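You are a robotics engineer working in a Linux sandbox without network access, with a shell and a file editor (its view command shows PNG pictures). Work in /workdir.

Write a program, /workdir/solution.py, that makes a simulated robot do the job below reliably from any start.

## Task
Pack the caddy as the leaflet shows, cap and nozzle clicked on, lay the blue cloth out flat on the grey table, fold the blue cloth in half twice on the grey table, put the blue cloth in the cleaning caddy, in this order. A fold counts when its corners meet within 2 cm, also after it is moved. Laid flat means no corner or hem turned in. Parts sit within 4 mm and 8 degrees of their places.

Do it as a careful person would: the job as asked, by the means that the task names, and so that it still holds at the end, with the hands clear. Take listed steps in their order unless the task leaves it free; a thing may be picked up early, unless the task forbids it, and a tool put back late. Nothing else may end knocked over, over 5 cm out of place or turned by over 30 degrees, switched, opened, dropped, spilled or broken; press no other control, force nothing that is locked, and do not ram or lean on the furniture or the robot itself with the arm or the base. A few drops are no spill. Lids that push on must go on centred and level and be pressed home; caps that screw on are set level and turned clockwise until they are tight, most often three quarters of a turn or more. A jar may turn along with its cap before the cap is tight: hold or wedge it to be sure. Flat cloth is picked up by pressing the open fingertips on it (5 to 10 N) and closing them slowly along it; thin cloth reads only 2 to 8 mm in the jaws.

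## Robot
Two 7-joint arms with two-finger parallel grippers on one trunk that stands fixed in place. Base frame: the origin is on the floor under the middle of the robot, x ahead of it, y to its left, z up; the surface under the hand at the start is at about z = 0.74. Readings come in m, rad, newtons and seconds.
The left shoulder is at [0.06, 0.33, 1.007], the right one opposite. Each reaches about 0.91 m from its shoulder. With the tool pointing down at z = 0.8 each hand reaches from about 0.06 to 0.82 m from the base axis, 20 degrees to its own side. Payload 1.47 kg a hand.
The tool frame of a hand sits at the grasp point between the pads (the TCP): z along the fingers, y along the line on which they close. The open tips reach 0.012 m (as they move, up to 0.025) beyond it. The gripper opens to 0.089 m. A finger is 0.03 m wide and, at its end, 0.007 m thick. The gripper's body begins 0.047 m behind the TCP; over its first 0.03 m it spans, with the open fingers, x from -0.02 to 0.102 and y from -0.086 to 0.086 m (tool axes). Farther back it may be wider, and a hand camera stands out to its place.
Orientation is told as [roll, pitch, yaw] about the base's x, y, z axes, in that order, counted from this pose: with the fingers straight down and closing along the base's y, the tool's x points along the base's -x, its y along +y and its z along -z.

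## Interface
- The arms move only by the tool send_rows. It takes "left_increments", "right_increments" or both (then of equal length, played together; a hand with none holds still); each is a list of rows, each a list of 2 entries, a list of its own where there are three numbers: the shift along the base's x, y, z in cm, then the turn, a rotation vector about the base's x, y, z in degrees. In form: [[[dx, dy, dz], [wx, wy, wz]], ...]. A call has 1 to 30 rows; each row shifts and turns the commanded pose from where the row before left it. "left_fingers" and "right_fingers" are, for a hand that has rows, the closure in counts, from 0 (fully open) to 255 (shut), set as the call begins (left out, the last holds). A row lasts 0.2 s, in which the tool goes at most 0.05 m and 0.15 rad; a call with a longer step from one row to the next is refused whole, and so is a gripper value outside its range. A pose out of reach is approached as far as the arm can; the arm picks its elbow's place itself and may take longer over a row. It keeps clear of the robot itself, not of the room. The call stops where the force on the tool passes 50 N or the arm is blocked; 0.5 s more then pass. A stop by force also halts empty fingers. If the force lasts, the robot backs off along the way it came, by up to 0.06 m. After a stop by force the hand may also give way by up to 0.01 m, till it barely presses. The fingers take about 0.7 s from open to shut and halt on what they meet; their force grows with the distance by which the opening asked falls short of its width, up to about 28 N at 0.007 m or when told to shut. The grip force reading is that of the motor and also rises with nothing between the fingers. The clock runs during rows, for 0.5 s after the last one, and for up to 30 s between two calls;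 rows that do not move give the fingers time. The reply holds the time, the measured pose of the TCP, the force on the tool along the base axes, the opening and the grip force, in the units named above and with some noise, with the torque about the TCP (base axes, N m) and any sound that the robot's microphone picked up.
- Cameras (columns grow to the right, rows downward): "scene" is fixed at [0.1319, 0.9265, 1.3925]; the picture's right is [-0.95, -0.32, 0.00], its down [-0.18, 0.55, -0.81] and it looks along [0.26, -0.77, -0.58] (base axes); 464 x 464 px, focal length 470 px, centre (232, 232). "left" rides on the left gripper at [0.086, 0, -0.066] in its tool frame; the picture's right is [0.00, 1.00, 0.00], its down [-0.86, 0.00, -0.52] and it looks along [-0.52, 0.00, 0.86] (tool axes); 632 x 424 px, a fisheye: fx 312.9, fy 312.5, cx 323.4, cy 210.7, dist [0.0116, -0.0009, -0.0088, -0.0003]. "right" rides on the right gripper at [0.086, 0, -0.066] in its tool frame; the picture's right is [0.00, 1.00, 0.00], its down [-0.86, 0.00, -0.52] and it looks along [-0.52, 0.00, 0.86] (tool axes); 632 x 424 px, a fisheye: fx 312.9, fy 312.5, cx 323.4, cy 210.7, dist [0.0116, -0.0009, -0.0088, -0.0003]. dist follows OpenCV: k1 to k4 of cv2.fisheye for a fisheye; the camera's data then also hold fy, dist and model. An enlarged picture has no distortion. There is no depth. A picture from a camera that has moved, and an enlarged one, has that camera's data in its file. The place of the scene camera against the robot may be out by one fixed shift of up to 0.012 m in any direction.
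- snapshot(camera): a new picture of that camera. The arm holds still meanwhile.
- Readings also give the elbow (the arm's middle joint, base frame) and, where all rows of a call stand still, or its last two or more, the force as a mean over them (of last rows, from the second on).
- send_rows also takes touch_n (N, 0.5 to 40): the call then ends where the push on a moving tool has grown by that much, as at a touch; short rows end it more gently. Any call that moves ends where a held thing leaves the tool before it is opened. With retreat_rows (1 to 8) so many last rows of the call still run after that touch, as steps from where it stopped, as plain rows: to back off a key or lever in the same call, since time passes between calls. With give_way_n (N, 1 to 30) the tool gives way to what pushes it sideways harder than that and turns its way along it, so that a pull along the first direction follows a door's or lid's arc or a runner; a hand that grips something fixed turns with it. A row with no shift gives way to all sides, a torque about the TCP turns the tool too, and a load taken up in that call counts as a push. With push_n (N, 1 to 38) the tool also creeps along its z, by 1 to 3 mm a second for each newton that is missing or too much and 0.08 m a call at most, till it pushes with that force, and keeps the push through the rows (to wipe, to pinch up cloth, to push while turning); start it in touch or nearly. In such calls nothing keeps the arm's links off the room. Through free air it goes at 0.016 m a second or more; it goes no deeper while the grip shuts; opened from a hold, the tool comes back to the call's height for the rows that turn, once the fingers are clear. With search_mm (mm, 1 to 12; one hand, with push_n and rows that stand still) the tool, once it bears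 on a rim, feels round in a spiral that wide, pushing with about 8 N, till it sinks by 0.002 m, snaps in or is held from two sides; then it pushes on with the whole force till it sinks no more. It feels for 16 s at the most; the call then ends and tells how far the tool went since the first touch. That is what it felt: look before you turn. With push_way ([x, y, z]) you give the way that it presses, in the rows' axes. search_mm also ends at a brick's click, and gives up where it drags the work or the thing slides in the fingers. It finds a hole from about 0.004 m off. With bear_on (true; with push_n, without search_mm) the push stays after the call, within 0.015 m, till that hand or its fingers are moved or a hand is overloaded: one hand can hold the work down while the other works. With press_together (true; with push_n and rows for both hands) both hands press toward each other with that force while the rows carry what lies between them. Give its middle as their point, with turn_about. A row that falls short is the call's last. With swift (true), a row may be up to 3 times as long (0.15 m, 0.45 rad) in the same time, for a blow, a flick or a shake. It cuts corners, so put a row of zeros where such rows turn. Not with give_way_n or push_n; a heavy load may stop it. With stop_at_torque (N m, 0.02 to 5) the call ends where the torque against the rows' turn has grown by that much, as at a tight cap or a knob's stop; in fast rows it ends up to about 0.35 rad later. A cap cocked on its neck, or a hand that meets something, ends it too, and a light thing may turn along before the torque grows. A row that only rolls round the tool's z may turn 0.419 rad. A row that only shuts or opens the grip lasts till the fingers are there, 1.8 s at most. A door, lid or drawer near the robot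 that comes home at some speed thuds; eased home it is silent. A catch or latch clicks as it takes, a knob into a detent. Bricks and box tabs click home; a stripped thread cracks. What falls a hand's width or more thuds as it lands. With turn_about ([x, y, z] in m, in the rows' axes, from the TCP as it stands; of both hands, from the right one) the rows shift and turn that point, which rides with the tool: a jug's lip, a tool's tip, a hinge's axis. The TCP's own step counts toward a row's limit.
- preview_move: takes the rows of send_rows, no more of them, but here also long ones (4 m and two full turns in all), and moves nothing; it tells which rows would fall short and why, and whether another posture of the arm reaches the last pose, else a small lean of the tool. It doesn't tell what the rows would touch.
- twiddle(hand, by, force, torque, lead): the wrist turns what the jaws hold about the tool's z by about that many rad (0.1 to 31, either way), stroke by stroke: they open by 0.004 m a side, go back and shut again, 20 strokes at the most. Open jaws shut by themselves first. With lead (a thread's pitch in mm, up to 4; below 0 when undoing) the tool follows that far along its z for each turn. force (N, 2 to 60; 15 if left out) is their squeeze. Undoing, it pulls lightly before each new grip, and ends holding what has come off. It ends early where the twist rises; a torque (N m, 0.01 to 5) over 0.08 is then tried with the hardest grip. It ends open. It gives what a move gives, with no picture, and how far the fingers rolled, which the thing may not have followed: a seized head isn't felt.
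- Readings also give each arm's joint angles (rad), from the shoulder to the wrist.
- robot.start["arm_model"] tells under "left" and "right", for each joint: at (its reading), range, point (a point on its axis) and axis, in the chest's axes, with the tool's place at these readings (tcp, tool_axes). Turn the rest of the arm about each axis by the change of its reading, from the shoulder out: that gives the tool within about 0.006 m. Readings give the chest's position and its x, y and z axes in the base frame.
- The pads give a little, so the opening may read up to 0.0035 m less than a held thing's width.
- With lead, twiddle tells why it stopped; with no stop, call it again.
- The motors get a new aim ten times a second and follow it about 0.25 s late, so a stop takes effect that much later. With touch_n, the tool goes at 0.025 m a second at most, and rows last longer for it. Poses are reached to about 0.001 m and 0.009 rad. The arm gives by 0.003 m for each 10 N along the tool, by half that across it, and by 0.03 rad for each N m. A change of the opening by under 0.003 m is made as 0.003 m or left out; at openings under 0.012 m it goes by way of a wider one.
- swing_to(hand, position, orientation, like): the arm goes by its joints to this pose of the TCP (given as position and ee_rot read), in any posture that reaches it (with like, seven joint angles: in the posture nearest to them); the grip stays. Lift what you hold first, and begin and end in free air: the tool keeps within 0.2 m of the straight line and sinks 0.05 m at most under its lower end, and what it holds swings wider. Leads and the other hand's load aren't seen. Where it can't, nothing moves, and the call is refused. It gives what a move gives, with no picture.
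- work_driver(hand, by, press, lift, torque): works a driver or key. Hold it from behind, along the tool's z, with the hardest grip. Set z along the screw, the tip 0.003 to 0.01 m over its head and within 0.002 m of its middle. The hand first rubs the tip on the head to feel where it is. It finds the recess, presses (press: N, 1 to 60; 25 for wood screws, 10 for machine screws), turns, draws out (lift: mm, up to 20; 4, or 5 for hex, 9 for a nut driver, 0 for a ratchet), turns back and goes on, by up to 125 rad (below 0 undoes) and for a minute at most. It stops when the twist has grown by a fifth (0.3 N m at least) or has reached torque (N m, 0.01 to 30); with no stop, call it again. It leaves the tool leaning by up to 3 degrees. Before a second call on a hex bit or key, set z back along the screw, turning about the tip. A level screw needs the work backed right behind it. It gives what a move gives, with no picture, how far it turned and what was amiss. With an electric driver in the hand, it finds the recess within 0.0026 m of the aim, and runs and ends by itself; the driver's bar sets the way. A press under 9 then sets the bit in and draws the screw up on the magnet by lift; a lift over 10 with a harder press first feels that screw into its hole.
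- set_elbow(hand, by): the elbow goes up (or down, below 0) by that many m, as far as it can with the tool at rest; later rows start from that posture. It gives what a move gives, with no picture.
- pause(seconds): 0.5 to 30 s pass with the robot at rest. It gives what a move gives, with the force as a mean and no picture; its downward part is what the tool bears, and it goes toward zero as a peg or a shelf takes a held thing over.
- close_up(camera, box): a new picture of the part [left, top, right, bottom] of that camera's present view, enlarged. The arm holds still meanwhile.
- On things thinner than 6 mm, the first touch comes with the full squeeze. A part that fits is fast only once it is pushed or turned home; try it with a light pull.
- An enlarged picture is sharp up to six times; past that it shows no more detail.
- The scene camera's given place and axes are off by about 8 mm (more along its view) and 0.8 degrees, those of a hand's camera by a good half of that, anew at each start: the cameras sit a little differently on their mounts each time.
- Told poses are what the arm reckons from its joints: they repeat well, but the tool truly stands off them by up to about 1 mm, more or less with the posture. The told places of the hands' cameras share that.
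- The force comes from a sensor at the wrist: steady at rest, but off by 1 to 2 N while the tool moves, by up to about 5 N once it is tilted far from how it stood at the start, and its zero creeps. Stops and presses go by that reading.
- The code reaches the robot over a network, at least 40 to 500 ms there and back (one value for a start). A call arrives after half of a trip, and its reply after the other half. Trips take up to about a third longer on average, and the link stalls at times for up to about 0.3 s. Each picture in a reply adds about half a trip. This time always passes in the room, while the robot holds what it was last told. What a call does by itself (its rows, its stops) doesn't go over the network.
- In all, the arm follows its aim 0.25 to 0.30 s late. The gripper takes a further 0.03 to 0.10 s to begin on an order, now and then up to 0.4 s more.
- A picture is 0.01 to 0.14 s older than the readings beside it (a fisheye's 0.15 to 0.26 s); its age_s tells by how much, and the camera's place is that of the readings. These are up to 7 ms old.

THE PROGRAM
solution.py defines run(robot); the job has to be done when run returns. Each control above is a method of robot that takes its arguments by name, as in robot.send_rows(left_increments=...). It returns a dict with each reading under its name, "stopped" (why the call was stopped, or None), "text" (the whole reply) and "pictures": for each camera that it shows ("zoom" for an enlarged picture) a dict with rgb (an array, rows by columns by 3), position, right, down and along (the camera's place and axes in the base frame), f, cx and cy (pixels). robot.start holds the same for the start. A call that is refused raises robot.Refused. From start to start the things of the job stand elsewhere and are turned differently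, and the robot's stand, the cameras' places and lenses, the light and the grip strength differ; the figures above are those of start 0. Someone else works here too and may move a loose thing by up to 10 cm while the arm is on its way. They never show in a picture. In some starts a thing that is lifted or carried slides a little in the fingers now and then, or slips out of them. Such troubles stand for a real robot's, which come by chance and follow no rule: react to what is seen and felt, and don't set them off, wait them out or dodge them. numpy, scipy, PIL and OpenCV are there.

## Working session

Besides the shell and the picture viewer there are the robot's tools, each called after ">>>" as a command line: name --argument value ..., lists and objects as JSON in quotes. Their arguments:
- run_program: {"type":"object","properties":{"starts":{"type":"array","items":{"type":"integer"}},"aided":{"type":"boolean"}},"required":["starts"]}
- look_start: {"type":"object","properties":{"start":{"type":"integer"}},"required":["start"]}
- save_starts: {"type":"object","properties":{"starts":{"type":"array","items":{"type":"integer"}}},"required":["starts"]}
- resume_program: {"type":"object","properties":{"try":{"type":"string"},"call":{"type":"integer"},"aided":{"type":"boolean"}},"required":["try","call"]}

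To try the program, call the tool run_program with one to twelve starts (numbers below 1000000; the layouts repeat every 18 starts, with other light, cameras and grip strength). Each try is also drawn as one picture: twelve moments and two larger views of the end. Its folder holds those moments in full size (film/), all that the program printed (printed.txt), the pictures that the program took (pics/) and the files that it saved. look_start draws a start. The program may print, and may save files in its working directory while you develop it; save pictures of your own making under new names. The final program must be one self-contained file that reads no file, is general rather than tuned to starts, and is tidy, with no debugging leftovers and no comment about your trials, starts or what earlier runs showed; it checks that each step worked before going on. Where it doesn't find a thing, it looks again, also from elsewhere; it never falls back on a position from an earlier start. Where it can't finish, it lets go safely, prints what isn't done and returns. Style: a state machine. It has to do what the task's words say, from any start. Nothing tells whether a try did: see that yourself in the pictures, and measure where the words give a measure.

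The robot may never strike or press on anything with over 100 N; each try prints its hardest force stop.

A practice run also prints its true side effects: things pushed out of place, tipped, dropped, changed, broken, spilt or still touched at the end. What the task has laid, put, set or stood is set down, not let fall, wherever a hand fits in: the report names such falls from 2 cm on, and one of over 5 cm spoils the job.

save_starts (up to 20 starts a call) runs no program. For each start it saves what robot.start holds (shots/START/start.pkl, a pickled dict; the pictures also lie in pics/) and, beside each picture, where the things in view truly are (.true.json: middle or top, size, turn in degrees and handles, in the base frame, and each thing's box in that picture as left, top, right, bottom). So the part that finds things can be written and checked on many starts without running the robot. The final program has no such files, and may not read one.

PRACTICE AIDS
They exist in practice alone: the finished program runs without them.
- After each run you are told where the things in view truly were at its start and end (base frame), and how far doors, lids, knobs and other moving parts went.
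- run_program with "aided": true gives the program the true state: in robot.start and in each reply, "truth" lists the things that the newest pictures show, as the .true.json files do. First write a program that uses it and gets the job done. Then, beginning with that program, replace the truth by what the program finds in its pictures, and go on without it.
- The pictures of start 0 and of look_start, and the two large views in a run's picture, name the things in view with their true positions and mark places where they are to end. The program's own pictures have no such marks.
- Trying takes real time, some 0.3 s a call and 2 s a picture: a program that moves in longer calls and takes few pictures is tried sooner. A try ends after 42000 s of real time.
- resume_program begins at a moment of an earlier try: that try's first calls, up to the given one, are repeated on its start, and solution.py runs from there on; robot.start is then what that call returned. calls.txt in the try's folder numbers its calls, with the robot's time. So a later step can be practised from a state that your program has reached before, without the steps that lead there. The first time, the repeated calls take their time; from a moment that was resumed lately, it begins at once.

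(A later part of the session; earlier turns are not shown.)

```bash
cd /workdir && cat src/c_parts.py
```

```text
# ---------------------------------------------------------------- the parts

class Part:
    """A round part: its profile as (height, radius, colour up to the next ring) in mm, and how it can rest."""

    def __init__(self, name, profile, tilts, edge_image, fair_fit=0.42):
        self.name, self.tilts, self.edge_image, self.fair_fit = name, np.radians(tilts), edge_image, fair_fit
        self.heights, self.radii = np.array([ring[:2] for ring in profile]).T / 1000
        self.colours = [ring[2] for ring in profile[:-1]]
        self.edged = [colour not in (None, "white") for colour in self.colours]
        self.length, self.radius = self.heights.max(), self.radii.max()

    def radius_at(self, height):
        return float(np.interp(height, self.heights[1:-1], self.radii[1:-1]))

    def rise(self, axis):
        """The height of its middle over its lowest point."""
        heights = (self.heights - self.length / 2) * axis[2] - self.radii * np.linalg.norm(axis[:2])
        return float(-heights.min())


def redness(view, inside):
    return view.rgb @ np.float32([0.5, -1, 0.5])


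def greenness(view, inside):
    return -redness(view, inside)


def blackness(view, inside):
    """Falls from a black part to whatever is beside it, but no further from its shadow to the lit table."""
    light = view.rgb.max(2)
    own = np.median(light[inside]) if inside.any() else 0.3
    return -0.6 * np.log(np.clip(light, 0.05, 1.6 * own + 0.03))


def lack_of_blue(view, inside):
    return -view.rgb[..., 2]


SPRAY = Part("spray", [(0, 0, "green"), (0, 16, "green"), (2, 18, "green"), (37, 18, "white"), (70.5, 18.3, "green"),
                       (77, 18.3, "green"), (83, 13.5, "green"), (83, 11, "white"), (94.5, 11, "white"),
                       (94.5, 6.8, "white"), (107, 6.8, "white"), (107, 0, None)], (0, 90), greenness)
BLOWER = Part("blower", [(0, 0, "red"), (0, 17.3, "red"), (2.5, 20.3, "red"), (28, 20.3, "red"), (40, 25.2, "red"),
                         (60, 25.2, "red"), (66, 22.5, "red"), (82, 9.4, "red"), (85, 9.4, "red"), (85, 3.8, None),
                         (95, 3.8, None), (95, 0, None)], (0, 82.6), redness)
CAP = Part("cap", [(0, 0, "green"), (0, 13.85, "green"), (28.3, 13.85, "green"), (30, 12.4, "green"), (30, 0, None)],
           (0, 90, 180), greenness)
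NOZZLE = Part("nozzle", [(0, 0, "dark"), (0, 7.15, "dark"), (15, 7.15, "dark"), (45.8, 2, "dark"), (45.8, 0, None)],
              (100, 0), blackness, 0.55)
BRUSH = Part("brush", [(0, 0, None), (0, 8, None), (15, 8, "yellow"), (66, 8, None), (83, 8, "dark"),
                       (106, 12.1, "dark"), (114, 5.6, "dark"), (114, 0, None)], (0, 88), lack_of_blue)
PARTS = (SPRAY, BRUSH, BLOWER, CAP, NOZZLE)


@dataclass
class Placed:
    """A part at a place: its middle, the direction of its top, and how well the picture bore that out."""
    part: Part
    centre: np.ndarray
    axis: np.ndarray
    score: float = 1.0

    def at(self, height):
        return self.centre + np.multiply.outer(np.asarray(height) - self.part.length / 2, self.axis)

    @property
    def tilt(self):
        return angle(self.axis, UP)

    def rings(self, count=20):
        first = unit(np.cross(self.axis, [0.13, 0.57, 0.81]))
        turns = np.arange(count)[:, None] * 2 * np.pi / count
        spokes = np.cos(turns) * first + np.sin(turns) * np.cross(self.axis, first)
        return self.at(self.part.heights)[:, None] + self.part.radii[:, None, None] * spokes

    def moved(self, shift, rotation=np.eye(3)):
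        return Placed(self.part, self.centre + shift, rotation @ self.axis, self.score)

    def stencil(self, eye, to_pixels, shape):
        """The number of the profile's section that shows in each pixel, from 1; 0 beside the part."""
        rings = np.int32(np.clip(to_pixels(self.rings()), -2000, 2000) * 16)
        heights = self.part.heights
        level = (eye - self.at(0)) @ self.axis
        image = np.zeros(shape, np.uint8)
        for i in np.argsort(-np.abs((heights[1:] + heights[:-1]) / 2 - level)):
            cv2.fillConvexPoly(image, cv2.convexHull(rings[i:i + 2].reshape(-1, 2)), int(i) + 1, shift=4)
        return image

    def cover(self, view):
        return self.stencil(view.origin, view.pixels, view.rgb.shape[:2]) > 0

    def outline(self, view, floor=0.0, hidden=False):
        """Points and normals of the coloured sections' silhouette, as far as it shows above that height."""
        h, r = self.part.heights, self.part.radii
        level = (view.origin - self.at(0)) @ self.axis
        away = view.origin - self.at(level)
        facing, distance = unit(away), np.linalg.norm(away)
        faces = unit(np.c_[np.diff(h), -np.diff(r)])
        found = []
        for i, edged in enumerate(self.part.edged):
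            count = int(np.hypot(h[i + 1] - h[i], r[i + 1] - r[i]) / 0.002)
            for s in (np.arange(count) + 0.5) / max(count, 1) if edged and faces[i, 0] > 0.1 else ():
                height, radius = h[i] + s * (h[i + 1] - h[i]), r[i] + s * (r[i + 1] - r[i])
                cosine = faces[i] @ (radius, height - level) / (faces[i, 0] * distance)
                if abs(cosine) < 1:
                    found += [(height, radius, side * np.arccos(cosine), *faces[i]) for side in (1, -1)]
            for phi in np.arange(0.5, int(3000 * r[i])) * 2 * np.pi / max(int(3000 * r[i]), 1) if i else ():
                sight = np.array([distance * np.cos(phi) - r[i], level - h[i]])
                if edged and self.part.edged[i - 1] and (faces[i - 1] @ sight) * (faces[i] @ sight) < 0:
                    normal = np.array([sight[1], -sight[0]])
                    found.append((h[i], r[i], phi, *(normal * np.sign(normal @ (faces[i - 1] + faces[i])))))
        height, radius, phi, outwards, upwards = np.array(found).T
        spokes = np.outer(np.cos(phi), facing) + np.outer(np.sin(phi), np.cross(self.axis, facing))
        points = self.at(height) + radius[:, None] * spokes
        normals = unit(outwards[:, None] * spokes + np.outer(upwards, self.axis))
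        free = view.sample(self.cover(view) | view.fingers | hidden, points + 2.5 * view.grain(self.centre) * normals) < 0.5
        return points[free & (points[:, 2] > floor)], normals[free & (points[:, 2] > floor)]


def resting(part, tilt, azimuth, support, view, point):
    """The part at rest in that way, with its middle on the line of sight to the point."""
    axis = np.cos(tilt) * UP + np.sin(tilt) * heading(azimuth)
    ray = point - view.origin
    return Placed(part, view.origin + ray * (support + part.rise(axis) - view.origin[2]) / ray[2], axis)


def ways_to_rest(part, supports):
    for tilt in part.tilts:
        yield from product((tilt,), np.arange(24) * np.pi / 12 if 0 < tilt < 3 else (0.0,), supports)


def match_shapes(part, view, evidence, seed, supports):
    """Every way for the part to rest near that point, scored by how it covers its colours; best first."""
    cell, sight = part.length / 32, unit(seed - view.origin)
    across = unit(np.cross(sight, view.axes[1]))
    plane = np.array([across, np.cross(sight, across)])

    def to_cells(points):
        rays = points - view.origin
        return rays @ plane.T / (rays @ sight)[..., None] * np.linalg.norm(seed - view.origin) / cell + 32

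    grid = seed + (np.dstack(np.meshgrid(np.arange(101), np.arange(101))) - 50) * cell @ plane
    unseen = np.nan_to_num(view.sample(view.fingers | (~view.on_table & (part is NOZZLE)), grid), nan=1.0)
    seen = {colour: np.nan_to_num(view.sample(image, grid)) for colour, image in evidence.items()}
    matches = []
    for tilt, azimuth, support in ways_to_rest(part, supports):
        sections = resting(part, tilt, azimuth, support, view, seed).stencil(view.origin, to_cells, (65, 65))
        around = cv2.dilate(np.uint8(sections > 0), np.ones((9, 9))) > 0
        score, area = 0.0, 1.0
        for colour in evidence:
            inside = np.array([False] + [own == colour for own in part.colours])[sections]
            score += cv2.matchTemplate(seen[colour], np.float32(inside * 2.0 - around), cv2.TM_CCORR)
            score += cv2.matchTemplate(unseen, np.float32(inside * 0.25), cv2.TM_CCORR)
            area += inside.sum()
        _, best, _, (column, row) = cv2.minMaxLoc(score, np.uint8(around[50:13:-1, 50:13:-1]))
        placed = resting(part, tilt, azimuth, support, view, grid[row + 32, column + 32])
        matches.append(replace(placed, score=best / area))
    return sorted(matches, key=lambda placed: -placed.score)


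def in_work_area(point):
    """On the table, and short of the leaflet and the basket."""
    x, y = point[:2]
    return NEAR_EDGE - 0.03 < x < (FAR_EDGE if y > -0.2 else 0.69) and abs(y) < 0.72


def spot(part, view, room, near=None):
    """Rough places of the part in a picture, each as its list of matches."""
    taken = view.fingers | room.hides(view, but=part)
    evidence = {colour: view.coloured(colour) & ~taken for colour in dict.fromkeys(part.colours[::-1]) if colour}
    width = max(1, int(min(0.25 * part.radius, 0.003) / view.grain(view.on_level(view.size / 2, TABLE))))
    seeds = []
    for colour in (colour for colour in evidence if colour != "white"):
        solid = cv2.morphologyEx(np.uint8(evidence[colour]), cv2.MORPH_OPEN, np.ones((width, width)))
        _, _, stats, middles = cv2.connectedComponentsWithStats(solid)
        for pixels, middle in zip(stats[1:, cv2.CC_STAT_AREA], middles[1:]):
            for height in (0.02, 0.09) if part is SPRAY or part is BRUSH and colour == "dark" else (0.02,):
                seed = view.on_level(middle, TABLE + height)
                share = pixels * view.grain(seed) ** 2 / (part.radius * min(part.length, 4 * part.radius))
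                close = near is None or np.linalg.norm((seed - near)[:2]) < 0.14
                if close and 0.15 < share < 6 and in_work_area(seed):
                    seeds.append((abs(np.log(share / 1.3)) + (colour == "dark"), seed))
    seeds = [seed for _, seed in sorted(seeds, key=lambda pair: pair[0])[:8]]
    places = [match_shapes(part, view, evidence, seed, room.supports(seed, 0.05)) for seed in seeds]
    places = [[placed for placed in matches if room.bears(placed, 0.012)] for matches in places]
    return [matches for matches in places if matches and matches[0].score > 0.3]


def merit(placed):
    """A rough match's score, made up for what the parts of several colours lose by them."""
    return placed.score * (1.65 if placed.part in (SPRAY, BRUSH) else 1.0)


def sightings(parts, view, room, near=None):
    """Rough places of these parts, the likeliest first; none overlaps a better one of its own part, or another's best."""
    kept, claims = [], []
    for matches in sorted((m for part in parts for m in spot(part, view, room, near)), key=lambda m: -merit(m[0])):
        part, cover = matches[0].part, matches[0].cover(view)
        if all((cover & claim).sum() < 0.35 * min(cover.sum(), claim.sum()) for claim, only in claims if only in (None, part)):
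            claims.append((cover, part if any(known[0].part is part for known in kept) else None))
            kept.append(matches)
    return kept


def ruled_out(placed, view, seen):
    """Whether the close view that shows the seen part has no room for that other one, or shows its place bare."""
    spine, other_spine = (p.at(np.linspace(0.15, 0.85, 9) * p.part.length) for p in (placed, seen))
    if np.linalg.norm(spine[:, None] - other_spine, axis=-1).min() < 0.6 * (placed.part.radius + seen.part.radius):
        return True
    shown = view.sample(view.fingers | seen.cover(view), spine) < 0.5
    own = np.any([view.coloured(colour) for colour in set(placed.part.colours) - {None}], axis=0)
    width = int(0.016 / view.grain(placed.centre))
    return shown.all() and not (view.sample(cv2.dilate(np.uint8(own), np.ones((width, width))), spine) > 0.5).any()


def settle(placed, view, plane=np.eye(3), step=0.0):
    """Slides and turns a roughly placed part in a plane, to where most of its outline meets some edge."""
    points, normals = placed.outline(view)
    if len(points) < 12:
        return placed
    image, every = placed.part.edge_image(view, placed.cover(view)), len(points) // 45 + 1
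    step = max(view.grain(placed.centre), placed.part.length / 100, step)
    shifts = step * np.array(list(product(range(-9, 10), repeat=2))) @ plane[:2]
    best = (0.0, placed)
    for yaw in np.radians(range(-14, 15, 2)) if abs(placed.axis @ plane[2]) < 0.9 else (0.0,):
        R = turn(yaw * plane[2])
        tried = placed.centre + (points[::every] - placed.centre) @ R.T + shifts[:, None]
        across = 0.8 * step * normals[::every] @ R.T
        fall = np.nan_to_num(view.sample(image, tried - across) - view.sample(image, tried + across))
        scores = np.sqrt(np.clip(np.maximum(fall, -0.5 * fall), 0, 0.15)).mean(1)
        if scores.max() > best[0]:
            best = (scores.max(), placed.moved(shifts[scores.argmax()], R))
    return best[1]


def fit_outline(start, view, shifts, turns, farthest=0.004, **shown):
    """Moves a placed part onto its edges. The priors hold it to its start: each row is a direction over its spread."""
    placed, image = start, start.part.edge_image(view, start.cover(view))
    for reach in np.geomspace(farthest, 0.0009, 5 if farthest > 0.002 else 3):
        reach = max(reach, 2.5 * view.grain(start.centre))
        points, normals = placed.outline(view, **shown)
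        if len(points) < 12:
            return replace(start, score=0.0)
        leans = np.cross(placed.axis, turns)
        prior_rows = np.r_[np.c_[shifts, 0 * shifts], np.c_[0 * leans, leans], np.eye(6) * np.repeat([30, 1], 3)]
        prior_misses = np.r_[shifts @ (start.centre - placed.centre), turns @ (start.axis - placed.axis), [0] * 6]
        equations = edge_equations(view, image, points, normals, placed.centre, reach, 0.03)
        step, met = robust_solution(*equations, reach / 6, prior_rows, prior_misses)
        placed = replace(placed.moved(step[:3], turn(step[3:])), score=met)
    return placed


def fit_resting(start, view):
    level = np.eye(3)[:2] if abs(start.axis[2]) > 0.99 else UP[None]
    return fit_outline(settle(start, view), view, UP[None] / 0.0002, level / 0.004, start.part.length / 40)


def by_edges(expected, view):
    """Rough matches close to where the part is expected, found by its edges where light or shadow blurs its colours."""
    colour = expected.part.colours[2]
    own = np.array([False] + [section == colour for section in expected.part.colours])
    axes = (expected.axis, expected.axis * [-1, -1, 1]) if abs(expected.axis[2]) < 0.5 else (expected.axis,)
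    matches = [settle(replace(expected, axis=axis, score=0.45), view, step=0.0015) for axis in axes]
    covers = [own[placed.stencil(view.origin, view.pixels, view.rgb.shape[:2])] for placed in matches]
    return [placed for placed, cover in zip(matches, covers) if view.coloured(colour)[cover].sum() > 0.35 * cover.sum()]


def shows_shoulder(bottle, view):
    """Whether the picture has the bottle's colour where its shoulder should be."""
    ring = bottle.at(0.076) + 0.85 * bottle.part.radius_at(0.076) * SPOKES
    return np.mean(view.sample(view.coloured(bottle.part.colours[0]), ring) > 0.5) > 0.25


def open_end_shows(cap, view):
    """Whether the end of the cap that faces the camera is the hollow one; None where it is seen edge on."""
    facing = unit(view.origin - cap.centre) @ cap.axis
    if abs(facing) < 0.25:
        return None
    end = cap.at(CAP.length * (facing > 0))
    spokes = unit(cap.rings(48)[1] - cap.at(0))
    rim, bore = view.sample(view.rgb[..., 1], end + np.array([0.0127, 0.0108])[:, None, None] * spokes)
    inner = view.sample(view.rgb[..., 1], end + np.linspace(0.002, 0.0108, 6)[:, None, None] * spokes)
    return bool(np.nanpercentile(inner, 85) > 1.3 * np.nanpercentile(inner, 10) and
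                np.nanpercentile(bore / rim, 25) < 0.85)


def propped_up(placed, view, room):
    """A lying part with its top end lifted on to the board, if that is where the end appears."""
    part = placed.part
    heights = np.array([[TABLE + part.radii[1]], [BOARD_TOP + part.radii[-2]]])
    foot, tip = view.on_level(view.pixels(placed.at([0, part.length])), heights)
    floors = look_up(room.floors(), np.array([foot, tip]))
    if abs(placed.axis[2]) > 0.3 or not np.allclose(floors, [TABLE, BOARD_TOP]):
        return replace(placed, score=0.0)
    return fit_resting(Placed(part, (foot + tip) / 2, unit(tip - foot)), view)


def pin_down(matches, view, room):
    """The exact place of a part from its rough matches."""
    kinds = {}
    for placed in matches:
        forward = placed.axis[:2] @ matches[0].axis[:2] >= 0
        kinds.setdefault((round(placed.tilt, 2), round(placed.centre[2], 3), forward), placed)
    fits = [fit_resting(placed, view) for placed in kinds.values() if placed.score > matches[0].score - 0.35]
    best = max(fits, key=lambda placed: placed.score + 0.3 * room.bears(placed, 0.003))
    propped = propped_up(best, view, room)
    if propped.score > max(best.score - 0.03, 0.4):
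        return propped
    if best.score < 0.45:
        loose = fit_outline(best, view, UP[None] / 0.01, np.eye(3) / 0.3)
        best = replace(loose, score=loose.score - 0.15) if loose.score > best.score + 0.2 else best
    if best.part is CAP:
        hollow = open_end_shows(best, view)
        if hollow is not None and hollow == ((view.origin - best.centre) @ best.axis > 0):
            best = replace(fit_resting(replace(best, axis=-best.axis), view), score=best.score)
    return best


# ---------------------------------------------------------------- the caddy and the board

class Slab:
    """A flat wooden thing, in its own frame: its outline, its pockets, its round holes and its pegs."""

    def __init__(self, top, colour, outline, pockets=(), holes=(), pegs=()):
        self.top, self.colour, self.outline = top, colour, self.corners(*outline)
        self.pockets, self.holes, self.pegs = [self.corners(*pocket) for pocket in pockets], holes, pegs
        points, outward = [], []
        for corners, way in [(self.outline, 1)] + [(pocket, -1) for pocket in self.pockets]:
            for a, b in zip(corners, np.roll(corners, -1, 0)):
                shares = np.linspace(0.05, 0.95, int(np.linalg.norm(b - a) / 0.012) + 4)
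                points += list(a + shares[:, None] * (b - a))
                outward += [way * unit(np.cross(b - a, UP))] * len(shares)
        for x, y, radius in holes if pockets else ():
            points += list([x, y, 0] + radius * SPOKES)
            outward += list(-SPOKES)
        self.edge_points, self.edge_outward = np.array(points), np.array(outward)

    @staticmethod
    def corners(left, near, right, far):
        return np.array([[left, near, 0], [right, near, 0], [right, far, 0], [left, far, 0]])


SPOKES = np.array([heading(a) for a in np.arange(20) * np.pi / 10])
HOLES = {SPRAY: (-0.085, 0.118, 0.0195), BRUSH: (0.0, 0.118, 0.0091), BLOWER: (0.085, 0.118, 0.0215)}
CADDY = Slab(CADDY_TOP, "tan", (-0.123, -0.155, 0.123, 0.155), [(-0.118, -0.15, 0.118, 0.078)], HOLES.values())
BOARD = Slab(BOARD_TOP, "wood", (-0.04, -0.16, 0.04, 0.16), holes=[(0, 0, 0.009)], pegs=[(0, 0.06, 0), (0, -0.06, 0)])


@dataclass
class Laid:
    """A slab on the table, by the middle of its top and its turn, and how well the picture bore that out."""
    slab: Slab
    centre: np.ndarray
    yaw: float
    score: float = 1.0

    def place(self, own):
        return self.centre + np.asarray(own, float) @ turn(self.yaw * UP).T

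    def own(self, point):
        return (np.asarray(point, float) - self.centre) @ turn(self.yaw * UP)


def wood_image(view):
    return view.rgb @ np.float32([0.8, 0.4, -0.5])


def spot_slab(slab, view, room):
    """A slab's rough place: its edges are tried at every turn round the patch that best fills its outline."""
    cell = 0.004
    grid = np.dstack([*np.meshgrid(np.arange(0.0, 1.0, cell), np.arange(-0.95, 0.75, cell)), np.zeros((425, 250))])
    grid += slab.top * UP
    wood = np.nan_to_num(view.sample(view.coloured(slab.colour) & ~view.fingers, grid))
    for laid in (laid for known, laid in room.slabs.items() if known is not slab):
        wood[(np.abs(laid.own(grid)) < laid.slab.outline[2] + 0.01)[..., :2].all(-1)] = 0
    filled = 0.0
    for yaw in np.arange(18) * np.pi / 18:
        corners = Laid(slab, np.zeros(3), yaw).place(slab.outline)[:, :2] / cell + 55
        inside = cv2.fillConvexPoly(np.zeros((111, 111), np.float32), np.int32(corners), 1)
        filled = np.maximum(filled, cv2.filter2D(wood, -1, 2 * inside - cv2.dilate(inside, np.ones((19, 19)))))
    filled[(grid[..., 0] < NEAR_EDGE) | (grid[..., 0] > FAR_EDGE) | (np.abs(grid[..., 1]) > 0.62)] = 0
    image = view.sample(wood_image(view), grid)
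    slopes = [np.clip(np.nan_to_num(cv2.Sobel(image, cv2.CV_32F, *order)), -0.8, 0.8) for order in ((1, 0), (0, 1))]
    shifts = np.array(list(product(range(-11, 12), repeat=2)))
    best = Laid(slab, grid[0, 0], 0.0, 0.0)
    while best.score < 0.5 and filled.max() > 0.1 * inside.sum():
        seed = grid[np.unravel_index(filled.argmax(), filled.shape)]
        filled[np.linalg.norm(grid - seed, axis=-1) < 0.2] = 0
        for yaw in np.arange(180) * np.pi / 90:
            cells = np.rint((Laid(slab, seed, yaw).place(slab.edge_points) - grid[0, 0])[:, :2] / cell).astype(int)
            columns, rows = np.clip(cells + shifts[:, None], 0, np.array(image.shape[::-1]) - 1).transpose(2, 0, 1)
            normals = slab.edge_outward @ turn(yaw * UP).T
            scores = -(slopes[0][rows, columns] * normals[:, 0] + slopes[1][rows, columns] * normals[:, 1]).mean(1)
            if scores.max() > best.score:
                best = Laid(slab, seed + np.r_[shifts[scores.argmax()] * cell, 0], yaw, scores.max())
    return best


def fit_slab(laid, view, hidden):
    """Moves a slab onto its edges; the score is the share of those in view that are met."""
    slab, image = laid.slab, wood_image(view)
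    for reach in (0.005, 0.004, 0.0025, 0.0015, 0.001):
        reach = max(reach, 2 * view.grain(laid.centre))
        shown = view.sample(hidden | view.fingers, laid.place(slab.edge_points)) < 0.5
        if shown.sum() < 12:
            return replace(laid, score=0.0)
        points, outward = laid.place(slab.edge_points[shown]), slab.edge_outward[shown] @ turn(laid.yaw * UP).T
        normals = across_view(view, points, np.cross(UP, outward), outward)
        rows, misses, trust = edge_equations(view, image, points, normals, laid.centre, reach, 0.03)
        spread = np.array([0.01, 0.01, 0.0003, 0.05])
        step, met = robust_solution(rows[:, [0, 1, 2, 5]], misses, trust, reach / 5, np.diag(1 / spread),
                                    np.array([0, 0, slab.top - laid.centre[2], 0]) / spread)
        laid = Laid(slab, laid.centre + step[:3], laid.yaw + step[3], met)
    return laid
```

```bash
cd /workdir && cat src/d_room.py src/e_plan.py src/dev.py src/dev2.py exp/p1.py
```

```text
# ---------------------------------------------------------------- what stands in the way

CELL = 0.0025
GRID = np.dstack([*np.meshgrid(np.arange(440) * CELL - 0.1, np.arange(760) * CELL - 1.0), np.full((760, 440), TABLE)])


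def to_cells(points):
    return (np.asarray(points)[..., :2] - GRID[0, 0, :2]) / CELL


def look_up(image, points):
    cells = np.clip(np.rint(to_cells(points)), 0, np.array(image.shape[::-1]) - 1).astype(int)
    return image[cells[..., 1], cells[..., 0]]


def paint(image, points, value):
    cv2.fillConvexPoly(image, cv2.convexHull(np.int32(16 * to_cells(points).reshape(-1, 2))), float(value), shift=4)
    return image


def widened(image, margin):
    width = 2 * round(margin / CELL) + 1
    shape = cv2.MORPH_ELLIPSE if width < 20 else cv2.MORPH_RECT
    return cv2.dilate(image, cv2.getStructuringElement(shape, (width, width)) if width > 3 else np.ones((3, 3)))


class Room:
    """What stands on the table, as far as it has been seen, and how high it reaches."""

    def __init__(self, shoulders):
        self.slabs, self.parts, self.packed = {}, {}, set()
        self.cloth, self.cloth_top = np.zeros(GRID.shape[:2], bool), TABLE + 0.075
        x, y = GRID[..., 0], GRID[..., 1]
        basket, desk = 0.1 * ((x > 0.69) & (y < -0.2)), 0.2 * ((x > 0.6) & (y < -0.7))
        robot = 0.33 * ((x < 0.03) & (np.abs(y) < 0.4))
        self.fixed = np.float32(TABLE + np.max([basket, desk, robot], axis=0))
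        for shoulder in shoulders:
            paint(self.fixed, shoulder + 0.07 * SPOKES, 0.92)

    def lay(self, laid):
        """Notes a slab's new place; the packed parts go along with the caddy."""
        old = self.slabs.get(laid.slab)
        for part in self.packed if laid.slab is CADDY else ():
            placed = self.parts[part]
            shift = laid.place(old.own(placed.centre)) - placed.centre
            self.parts[part] = placed.moved(shift * [1, 1, 0], turn((laid.yaw - old.yaw) * UP))
        self.slabs[laid.slab] = laid

    def doubt(self, placed):
        """How much it counts against a sighting that it is far from where the part was last seen, or from the board."""
        known = self.parts.get(placed.part, self.slabs.get(BOARD))
        return 0.0 if known is None else 0.6 * min(np.linalg.norm((placed.centre - known.centre)[:2]), 0.4) ** 1.5

    def floors(self):
        """The height of the table and of the wooden things on it."""
        image = np.full(GRID.shape[:2], TABLE, np.float32)
        for slab, laid in self.slabs.items():
            paint(image, laid.place(slab.outline), slab.top)
            for hollow in slab.pockets + [[x, y, 0] + radius * SPOKES for x, y, radius in slab.holes]:
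                paint(image, laid.place(hollow), HOLE_FLOOR)
        return image

    def supports(self, point, radius):
        """The heights that a part near that point may rest at."""
        around = point + radius * np.linspace(0, 1, 7)[:, None, None] * SPOKES
        heights = {round(float(height), 3) for height in np.unique(look_up(self.floors(), around))}
        return sorted(heights | (set(np.arange(TABLE + 0.01, self.cloth_top, 0.02)) if self.on_cloth(point) else set()))

    def on_cloth(self, point):
        return look_up(self.cloth, point + 0.03 * SPOKES).mean() > 0.45

    def bears(self, placed, within):
        """Whether there is something at the right height under the part's weight."""
        foot = placed.centre[2] - placed.part.rise(placed.axis)
        weight = placed.at(placed.part.length * (0.35 if placed.part is NOZZLE else 0.5))
        if placed.part is BRUSH and placed.axis[2] > 0.9 and abs(foot - HOLE_FLOOR) > 0.003:
            return False
        return self.on_cloth(weight) or bool((np.abs(np.array(self.supports(weight, within)) - foot) < 0.003).any())

    def heights(self, but=(), leaflet_from=0.74):
        leaflet = TABLE + np.clip(1.4 * (GRID[..., 0] - leaflet_from), 0, 0.3) * (GRID[..., 1] < 0.27)
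        inward = CELL * cv2.distanceTransform(np.uint8(self.cloth), cv2.DIST_L2, 5)
        cloth = np.minimum(TABLE + 0.004 * self.cloth + 1.5 * inward, self.cloth_top)
        image = np.float32(np.max([self.floors(), self.fixed, leaflet, cloth], axis=0))
        for slab, laid in self.slabs.items():
            if slab.pegs:
                paint(image, min(laid.place(slab.pegs), key=lambda peg: peg[0]) + 0.004 * SPOKES, slab.top + 0.009)
        for rings in (placed.rings() for part, placed in self.parts.items() if part not in but):
            for pair in zip(rings, rings[1:]):
                image = np.maximum(image, paint(np.zeros_like(image), np.array(pair), np.max(pair, axis=(0, 1))[2]))
        return image

    def hides(self, view, but=None):
        """Where the packed parts stand in a picture."""
        covers = [self.parts[part].cover(view) for part in self.packed if part is not but]
        width = 2 * round(0.002 / view.grain(view.on_level(view.size / 2, TABLE))) + 1
        return cv2.dilate(np.uint8(np.any(covers + [0 * view.fingers], axis=0)), np.ones((width, width))) > 0

    def see_cloth(self, view):
        level = GRID + 0.015 * UP
        shown = view.sample(view.fingers, level) < 0.5
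        blue = np.uint8(view.sample(view.coloured("blue") & view.on_table, level) > 0.5)
        self.cloth[shown] = cv2.morphologyEx(blue, cv2.MORPH_OPEN, np.ones((3, 3)))[shown] > 0


def box_points(xs, ys, zs, spacing):
    return np.array(list(product(*(np.linspace(a, b, int(abs(b - a) / spacing) + 2) for a, b in (xs, ys, zs)))))


def hand_shape(narrow, wide):
    """Points on the fingers and on the rest of the hand, in the tool frame, over a range of openings."""
    tip, inner, outer = tip_length(narrow), narrow / 2, wide / 2
    fingers = box_points((-0.015, 0.015), (inner, outer + 0.0075), (tip - 0.04, tip), 0.009)
    rest = np.r_[box_points((-0.02, 0.02), (outer, outer + 0.042), (-0.075, tip - 0.046), 0.02),
                 box_points((-0.02, 0.102), (0.0, 0.025), (-0.09, -0.047), 0.024),
                 box_points((-0.038, 0.038), (0.0, 0.05), (-0.15, -0.08), 0.026),
                 box_points((-0.042, 0.042), (0.0, 0.04), (-0.29, -0.17), 0.03)]
    return tuple(np.r_[points, points * [1, -1, 1]] for points in (fingers, rest))


class Obstacles:
    """Heights round the table, widened by several margins, and how far a hand keeps above them."""

    def __init__(self, heights):
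        self.maps = {margin: widened(heights, margin) for margin in (0.0025, 0.008, 0.02, 0.045)}

    def above(self, points, margin):
        return (points[..., 2] - look_up(self.maps[margin], points)).min(-1)

    def clearance(self, p, R, points, margin):
        """For each pose, the least height over the obstacles of points that ride with the tool."""
        return self.above(p[:, None] + points @ R.transpose(0, 2, 1), margin)

    def arm_clearance(self, arm, q):
        """The least height over the obstacles of the forearm and of the wrist with its motors."""
        _, _, joints, axes = arm.forward(np.nan_to_num(q))
        wrist, across = joints[:, 5], 0.08 * axes[:, 5]
        ends = (joints[:, 3], wrist), (joints[:, 6] - 0.06 * axes[:, 6], wrist), (wrist - across, wrist + across)
        return self.above(np.concatenate([np.linspace(*pair, 4, axis=1) for pair in ends], axis=1), 0.045) - 0.055


# ---------------------------------------------------------------- how to carry a part

STAND_OFF = 0.065
ENTRY = {SPRAY: 0.024, BRUSH: 0.024, BLOWER: 0.024, CAP: 0.024, NOZZLE: 0.01}
BASES = {CAP: (SPRAY, 0.083), NOZZLE: (BLOWER, 0.085)}


class Grip:
    """A way to hold a part: the angle of its top from the back of the hand towards the camera (degrees), the height
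    on the part that lies between the pads, how far behind the tips and towards the camera that is (mm), and a cost."""

    def __init__(self, slant, height, depth, shift=0.0, cost=0.0):
        self.slant, self.cost = np.radians(slant), cost
        self.height, self.depth, self.shift = height / 1000, depth / 1000, shift / 1000

    def width(self, part):
        """The part's greatest width between the pads."""
        beyond = np.linspace(0, part.length, 50) - self.height
        behind = self.depth + beyond * np.cos(self.slant)
        between = (np.abs(self.shift + beyond * np.sin(self.slant)) < 0.015) & (behind > 0) & (behind < 0.038)
        return 2 * max(part.radius_at(self.height + by) for by in beyond[between])

    def poses(self, placed):
        """Tool poses all round the part that hold it so, with the jaws closing nearly level."""
        axis = placed.axis
        first = unit(np.cross(axis, UP if abs(axis[2]) < 0.95 else heading(0)))
        turns = np.arange(24)[:, None] * np.pi / 12
        y = np.cos(turns) * first + np.sin(turns) * np.cross(axis, first)
        x = np.sin(self.slant) * axis + np.cos(self.slant) * np.cross(axis, y)
        R = np.dstack([x, y, np.cross(x, y)])
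        R = R[(np.abs(y[:, 2]) < 0.3) & (R[:, 2, 2] < 0.2) & (x[:, 2] > -0.8)]
        return placed.at(self.height) - R @ [self.shift, 0, tip_length(self.width(placed.part)) - self.depth], R


GRIPS = {
    SPRAY: [Grip(0, 66, 11), Grip(40, 60, 15), Grip(70, 52, 11), Grip(90, 50, 15), Grip(-90, 50, 15)],
    BLOWER: [Grip(0, 50, 12), Grip(40, 50, 15), Grip(65, 50, 16), Grip(82.6, 50, 18), Grip(-82.6, 50, 18)],
    BRUSH: [Grip(38, 54, 12), Grip(50, 58, 14), Grip(65, 58, 14), Grip(72, 60, 4.5, cost=0.5), Grip(88, 60, 8.5),
            Grip(-88, 60, 8.5)],
    CAP: [Grip(0, 19, 11), Grip(35, 20, 7, cost=0.2), Grip(75, 19, 8.5), Grip(90, 17, 12), Grip(-90, 15, 12),
          Grip(160, 12, 9, -5), Grip(-110, 14, 7, -3), Grip(180, 13, 13), Grip(90, 28, 12, cost=0.4),
          Grip(90, 2, 12, cost=0.4), Grip(-90, 28, 12, cost=0.4), Grip(-90, 2, 12, cost=0.4)],
    NOZZLE: [Grip(-45, 13, 4.6, -10.4), Grip(100, 12, 6.5), Grip(-100, 12, 6.5), Grip(0, 12, 8),
             Grip(100, 0, 8.5, cost=0.3), Grip(-100, 0, 8.5, cost=0.3), Grip(-60, 11, 5.9, -11.6, 0.2),
             Grip(100, 32, 3.2, cost=0.6), Grip(-100, 32, 3.2, cost=0.6)]}


@dataclass
class Hold:
    """A hand at a part: its pose, its joints, how wide it can open there, and what speaks against it."""
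    p: np.ndarray
    R: np.ndarray
    q: np.ndarray
    opening: float
    cost: float


@dataclass
class Transfer:
    """One trip of a part: to its seat, or to a free spot where the other hand or another grip takes over."""
    hand: str
    grip: Grip
    pick: Hold
    place: Hold
    target: Placed
    final: bool
    cost: float


def seat_of(part, room):
    """Where the part belongs."""
    if part in BASES:
        base, height = room.parts[BASES[part][0]], BASES[part][1]
        return Placed(part, base.at(height + part.length / 2), base.axis)
    hole = room.slabs[CADDY].place([*HOLES[part][:2], 0])
    return Placed(part, at_height(hole, HOLE_FLOOR + part.length / 2), UP)


def stand_off(p, R, rise=0.0):
    return p - STAND_OFF * R[..., 2] + rise * UP


class Planner:
    """Finds the cheapest chain of one or two trips that brings a part to its seat."""

    def __init__(self, body, room, part, failed=()):
        self.body, self.part, self.failed = body, part, failed
        self.heights = room.heights((part,), max(0.74, room.parts[part].centre[0] + 0.07))
        self.obstacles = Obstacles(self.heights)
        self.at_seat = Obstacles(room.heights(but=(part, BASES[part][0]))) if part in BASES else self.obstacles
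        self.seat = seat_of(part, room)
        self.seats = {(hand, grip): self.holds(hand, grip, [self.seat], self.at_seat, ENTRY[part])[0]
                      for hand, grip in product(HANDS, GRIPS[part])}

    def holds(self, hand, grip, places, obstacles, rise=0.0):
        """For each place of the part, the ways in which that hand can hold it there."""
        poses = [grip.poses(placed) for placed in places]
        owner = np.repeat(np.arange(len(places)), [len(p) for p, _ in poses])
        p, R = (np.concatenate(column) for column in zip(*poses))
        arm, width, found = self.body.arms[hand], grip.width(self.part), [[] for _ in places]
        (fingers, rest), (wide, wide_rest) = (hand_shape(width, width + extra) for extra in (0.009, 0.02))
        wrists, opposite = p - 0.25 * R[..., 2], self.body.arms[other(hand)].shoulder
        keep = ((np.linalg.norm(wrists - arm.shoulder, axis=1) < 0.73) & (np.hypot(*(wrists - opposite).T[:2]) > 0.25)
                & ((wrists[:, 0] > 0.17) | (np.abs(wrists[:, 1]) > 0.5)))
        p, R, owner = p[keep], R[keep], owner[keep]
        short = np.maximum(-obstacles.clearance(p, R, fingers, 0.0025), 0) / np.maximum(-R[:, 2, 2], 0.01)
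        p = p - (short + 0.001 * (short > 0))[:, None] * R[..., 2]
        keep = (short < 0.55 * grip.depth - 0.001) & (obstacles.clearance(p, R, rest, 0.008) > 0.004)
        p, R, owner, short = p[keep], R[keep], owner[keep], short[keep]
        q, back = arm.postures(p, R), stand_off(p, R, rise)
        slack = np.minimum(arm.slack(q), arm.slack(arm.postures(back, R)))
        height = np.minimum(obstacles.arm_clearance(arm, q), obstacles.clearance(p, R, wide_rest, 0.02) + 0.01)
        roomy = (obstacles.clearance(p, R, wide, 0.008) > -0.0005) & (obstacles.clearance(p, R, wide_rest, 0.008) > 0)
        cost = (3 * np.clip(0.3 - slack, 0, 1) + 15 * np.clip(0.04 - height, 0, 0.04) + 0.5 * ~roomy
                + 0.2 * np.arccos(np.clip(-R[:, 2, 2], -1, 1)) + 1.5 * np.abs(R[:, 2, 1])
                + 2.5 * np.clip(0.45 - q[:, 5], 0, 0.4) + 2 * short / grip.depth)
        for other_hand, place, turned in self.failed:
            alike = (np.linalg.norm(p - place, axis=1) < 0.03) & ((R * turned).sum((1, 2)) > 2.8)
            cost += 2.5 * alike * (other_hand == hand)
        for i in np.flatnonzero((slack > 0.03) & (obstacles.arm_clearance(arm, q) > 0)):
            found[owner[i]].append(Hold(p[i], R[i], q[i], width + (0.02 if roomy[i] else 0.009), cost[i]))
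        return found

    def trip(self, hand, grip, picks, places, target, extra=0.0):
        now = self.body.joints(hand)
        trips = [Transfer(hand, grip, pick, place, target, target is self.seat, extra + grip.cost + pick.cost
                          + place.cost + 0.04 * (np.abs(pick.q - now).sum() + np.abs(pick.q - place.q).sum()))
                 for pick, place in product(picks, places)]
        return min(trips, key=lambda trip: trip.cost, default=None)

    def free_spots(self):
        """A few well spread places on the bare table between the arms, with a cost for being hemmed in."""
        x, y = GRID[..., 0], GRID[..., 1]
        room = CELL * cv2.distanceTransform(np.uint8((self.heights < TABLE + 0.002) & (x > NEAR_EDGE)), cv2.DIST_L2, 5)
        merit = np.minimum(room, 0.1) - 0.15 * np.abs(y) - 0.2 * np.clip(x - 0.5, 0, 1)
        merit[(room < self.part.length / 2 + 0.015) | (x < NEAR_EDGE + 0.065) | (np.abs(y) > 0.3)] = -1
        spots = []
        while merit.max() > -1 and len(spots) < 10:
            cell = np.unravel_index(merit.argmax(), merit.shape)
            spots.append((GRID[cell], 6 * max(0.0, 0.09 - room[cell])))
            merit[np.linalg.norm(GRID - GRID[cell], axis=-1) < 0.06] = -1
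        return spots

    def stopovers(self):
        """Ways to leave the part on the table, each with the cost of getting it from there to its seat."""
        tilts = [tilt for tilt in self.part.tilts if tilt < 3 and (tilt > 0 or self.part.radius > 0.013)]
        axes = [np.cos(tilt) * UP + np.sin(tilt) * heading(azimuth)
                for tilt in tilts for azimuth in (np.arange(12) * np.pi / 6 if tilt else (0.0,))]
        pairs = list(product(self.free_spots(), axes))
        places = [Placed(self.part, spot + self.part.rise(axis) * UP, axis) for (spot, _), axis in pairs]
        costs = np.full(len(places), np.inf)
        for (hand, grip), seats in self.seats.items():
            for i, picks in enumerate(self.holds(hand, grip, places, self.obstacles) if seats and places else ()):
                best = [min(holds, key=lambda hold: hold.cost) for holds in (picks, seats) if holds]
                if picks:
                    onward = grip.cost + best[0].cost + best[1].cost + 0.04 * np.abs(best[0].q - best[1].q).sum()
                    costs[i] = min(costs[i], 0.6 + onward + pairs[i][0][1])
        return [(placed, cost) for placed, cost in zip(places, costs) if cost < np.inf]

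    def plan(self, placed, patience):
        """The next trip for the part; the less patience is left, the more a stopover counts against it."""
        picks = {key: self.holds(*key, [placed], self.obstacles)[0] for key in self.seats}
        trips = [self.trip(*key, picks[key], self.seats[key], self.seat) for key in self.seats]
        if min((trip.cost for trip in trips if trip), default=np.inf) > 1.0:
            stopovers = self.stopovers()
            for key in (key for key in self.seats if picks[key] and stopovers):
                holds = self.holds(*key, [target for target, _ in stopovers], self.obstacles)
                trips += [self.trip(*key, picks[key], places, target, cost + 2.0 * (1 - patience))
                          for places, (target, cost) in zip(holds, stopovers)]
        return min((trip for trip in trips if trip), key=lambda trip: trip.cost, default=None)

    def onward(self, trip, to_seat):
        """A new end for a trip whose part is in the hand already."""
        ends = [(self.seat, 0.0 if to_seat else 9.0, self.seats[trip.hand, trip.grip])]
        stopovers = self.stopovers()
        if stopovers:
            holds = self.holds(trip.hand, trip.grip, [target for target, _ in stopovers], self.obstacles)
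            ends += [(*stopover, places) for stopover, places in zip(stopovers, holds)]
        here = replace(trip.pick, q=self.body.joints(trip.hand))
        trips = [self.trip(trip.hand, trip.grip, [here], places, target, cost) for target, cost, places in ends]
        return min((trip for trip in trips if trip), key=lambda trip: trip.cost, default=None)

# ---- dev helpers
import time, pickle, traceback
np.set_printoptions(precision=4,suppress=True,linewidth=220)
_LOG=open('log.txt','w'); _T0=time.time(); _N=[0]; _CALLS=[]; _LAST=[None]
def say(*a):
    print(*a,file=_LOG); _LOG.flush()
_call=Body.call
def _logged(self,name,**k):
    r=_call(self,name,**k); _N[0]+=1; _LAST[0]=r
    _CALLS.append((_N[0],name,k,{a:b for a,b in r.items() if a not in('pictures',)},None))
    if r.get('stopped'): say('   #%d %s STOP %s'%(_N[0],name,r['stopped'][:110]))
    extra=[l for l in r['text'].split('\n') if not l.startswith(('left_','right_','chest','time_s','left joints','right joints','taken')) and 'of its own' not in l and 'stops so far' not in l and l[:40]!=(r.get('stopped') or '')[:40] and l.strip()]
    if extra: say('   #%d %s TEXT %s'%(_N[0],name,' | '.join(extra)[:300]))
    return r
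Body.call=_logged
def show(b,tag,hands=HANDS):
    r=b.reading
    say('#%d t=%.1f real=%.0f %s'%(_N[0],r['time_s'],time.time()-_T0,tag),*['| %s %s F%s gap %.4f gf %.0f'%(h[0],r[h+'_position'],r[h+'_force'],r[h+'_finger_gap'],r[h+'_grip_force']) for h in hands])
def truth(name,r=None):
    for t in (r or _LAST[0]).get('truth',[]):
        if t['name']==name and 'centre' in t: return t
def zoom(b,cam,point,half):
    v=View(b.robot.start['pictures'][cam]); u=v.pixels(point)
    if cam!='scene':
        p0,R0=np.array(b.robot.start[cam+'_position']),Rotation.from_euler('xyz',b.robot.start[cam+'_ee_rot']).as_matrix()@TOOL_DOWN
        p,R=b.pose(cam); u=v.pixels(p0+R0@R.T@(np.asarray(point)-p))
    H,W=v.rgb.shape[:2]; u=np.clip(u,half,[W-half,H-half])
    return b.call('close_up',camera=cam,box=[int(u[0]-half),int(u[1]-half),int(u[0]+half),int(u[1]+half)])
def dump(): pickle.dump(_CALLS,open('calls.pkl','wb'))
import os
START=int(os.getcwd().split('start')[-1].split('_')[0])
def layout(robot):
    c=truth('blue cloth',robot.start)['centre']
    C=[[0.446,-0.007],[0.441,0.025],[0.444,-0.023],[0.359,-0.024],[0.41,0.029],[0.45,0.09],[0.413,-0.066],[0.484,-0.026],[0.444,-0.012],[0.418,0.067],[0.441,0.042],[0.369,-0.01],[0.493,-0.031],[0.392,-0.056],[0.391,0.142],[0.462,0.008],[0.454,-0.088],[0.444,-0.077]]
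    return int(np.argmin(np.linalg.norm(np.array(C)-c[:2],axis=1)))
def run(robot):
    try: experiment(robot)
    except Exception: say(traceback.format_exc()); print(traceback.format_exc()[-300:])
    dump()

# ---- dev wrappers
TN={SPRAY:'screen spray',BLOWER:'air blower',CAP:'spray cap',NOZZLE:'blower nozzle',BRUSH:'keyboard brush'}
def mm(v): return np.round(1000*np.asarray(v),1)
def err(p):
    t=truth(TN[p.part]) if p is not None else None
    if p is None: return 'None'
    return '%s s%.2f %s t%.1f'%(p.part.name,p.score,p.centre,np.degrees(p.tilt))+(' ERR%s T%d'%(mm(p.centre-t['centre']),t['tilt']) if t else '')
_VIEWS=[]
def wrap(cls,name,after):
    f=getattr(cls,name)
    def g(self,*a,**k):
        r=f(self,*a,**k); after(self,r,*a,**k); return r
    g.__name__=name; setattr(cls,name,g)
def hold(h): return 'az%d ln%d c%.2f o%d'%(np.degrees(azimuth_of(np.cross(UP,h.R[:,1])))%360,np.degrees(np.arctan2(h.R[2,0],-h.R[2,2])),h.cost,1000*h.opening)
def trip(t): return 'NO PLAN' if t is None else '%s g%d/%d %.2f: %s > %s'%(t.hand,np.degrees(t.grip.slant),1000*t.grip.height,t.cost,hold(t.pick),hold(t.place))+(' FINAL' if t.final else ' @%.2f,%.2f'%tuple(t.target.centre[:2]))
wrap(Packer,'plan',lambda s,r:say('      plan',trip(r)))
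wrap(Packer,'see_part',lambda s,r,*a:say('      see',err(r)))
_sh=Packer.see_held
def _see_held(s,v):
    n=s.in_hand(); r=_sh(s,v); say('      held nominal',err(n),'| fit',err(r),'d_tool',mm((r.centre-n.centre)@v.tool[1]),'dang %.1f'%np.degrees(angle(r.axis,n.axis))); return r
Packer.see_held=_see_held
wrap(Packer,'press',lambda s,r,h,f,*a,**k:say('      press',f,k,'z %.4f'%s.body.at(h)[2],'F',s.body.force(h),'gap %.1f'%(1000*s.body.gap(h)),s.clicked,(truth(TN[s.part]) or {}).get('centre')))
wrap(Worker,'change_posture',lambda s,r,h,*a:say('      change_posture',h,s.body.at(h),s.body.joints(h)))
def _seat(s,r,v):
    t=truth('cleaning caddy'); l=s.room.slabs[CADDY]; line='      seat %s caddy s%.2f'%(r,l.score)
    if t and s.part in HOLES: line+=' hole ERR%s'%mm(l.place([*HOLES[s.part][:2],0])-Laid(CADDY,at_height(t['centre'],.769),np.radians(t['yaw'])).place([*HOLES[s.part][:2],0]))
    if s.part in BASES: line+=' base '+err(s.room.parts[BASES[s.part][0]])
    say(line)
wrap(Packer,'see_seat',_seat)
wrap(Packer,'feel_down',lambda s,r,h,*a:say('      down %.1f'%(1000*r),'F',s.body.force(h)))
wrap(Packer,'is_seated',lambda s,r,p:say('      seated',r,err(p),'off',mm(p.centre-seat_of(p.part,s.room).centre)) if np.linalg.norm(p.centre-seat_of(p.part,s.room).centre)<.05 else None)
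wrap(Worker,'see_slab',lambda s,r,slab,v:say('      slab',slab.colour,r,*([s.room.slabs[slab].centre,round(np.degrees(s.room.slabs[slab].yaw)),'%.2f'%s.room.slabs[slab].score] if r else [])))
wrap(Worker,'see_parts',lambda s,r,v:say('      parts',' | '.join(err(p) for k,p in s.room.parts.items() if k not in s.room.packed)))
wrap(Cameras,'calibrate',lambda s,r,h:say('      calib',h,mm(s.mounts[h][:3]),np.degrees(s.mounts[h][3:]).round(2),'met %.2f'%r[1],s.greys[h]))
def _travel(s,r,goals,*a,**k):
    for h,(p,R) in goals.items():
        if not r: say('      NOT ARRIVED',h,mm(s.body.at(h)-p),'q',s.body.joints(h),'want',s.body.arms[h].posture(p,R))
wrap(Worker,'travel',_travel)
def _look(s,v,h,*a,**k): _VIEWS.append((_N[0],h,v.tool,v.gap,s.mounts[h],s.greys[h],_LAST[0].get('truth')))
wrap(Cameras,'look',_look)
LIMIT=[480,70,4]
def drive(job,state):
    try:
        while state:
            h=job.trip.hand if getattr(job,'trip',None) else 'left'; b=job.body
            say('#%d t=%.1f real=%.0f %s %s | %s %s gap %.1f'%(_N[0],b.reading['time_s'],time.time()-_T0,state.__name__.upper(),getattr(job.part,'name',''),h[0],b.at(h),1000*b.gap(h)))
            if b.reading['time_s']>LIMIT[0] or sum(job.attempts.values())>LIMIT[1] or any(v>LIMIT[2] for k,v in job.attempts.items() if k.startswith('find')): raise GiveUp('dev limit %s'%dict(job.attempts))
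            state=state()
    except GiveUp as e: say('GIVEUP',e); print('GIVEUP',e)
    finally: pickle.dump(_VIEWS,open('views.pkl','wb'))
def experiment(robot):
    class J(Packer):
        def after_packing(self):
            for h in HANDS: self.park(h)
    j=J(robot); drive(j,j.look_round); print('packed',[p.name for p in PARTS if p in j.room.packed],'t=%.0f'%j.body.reading['time_s'])
```

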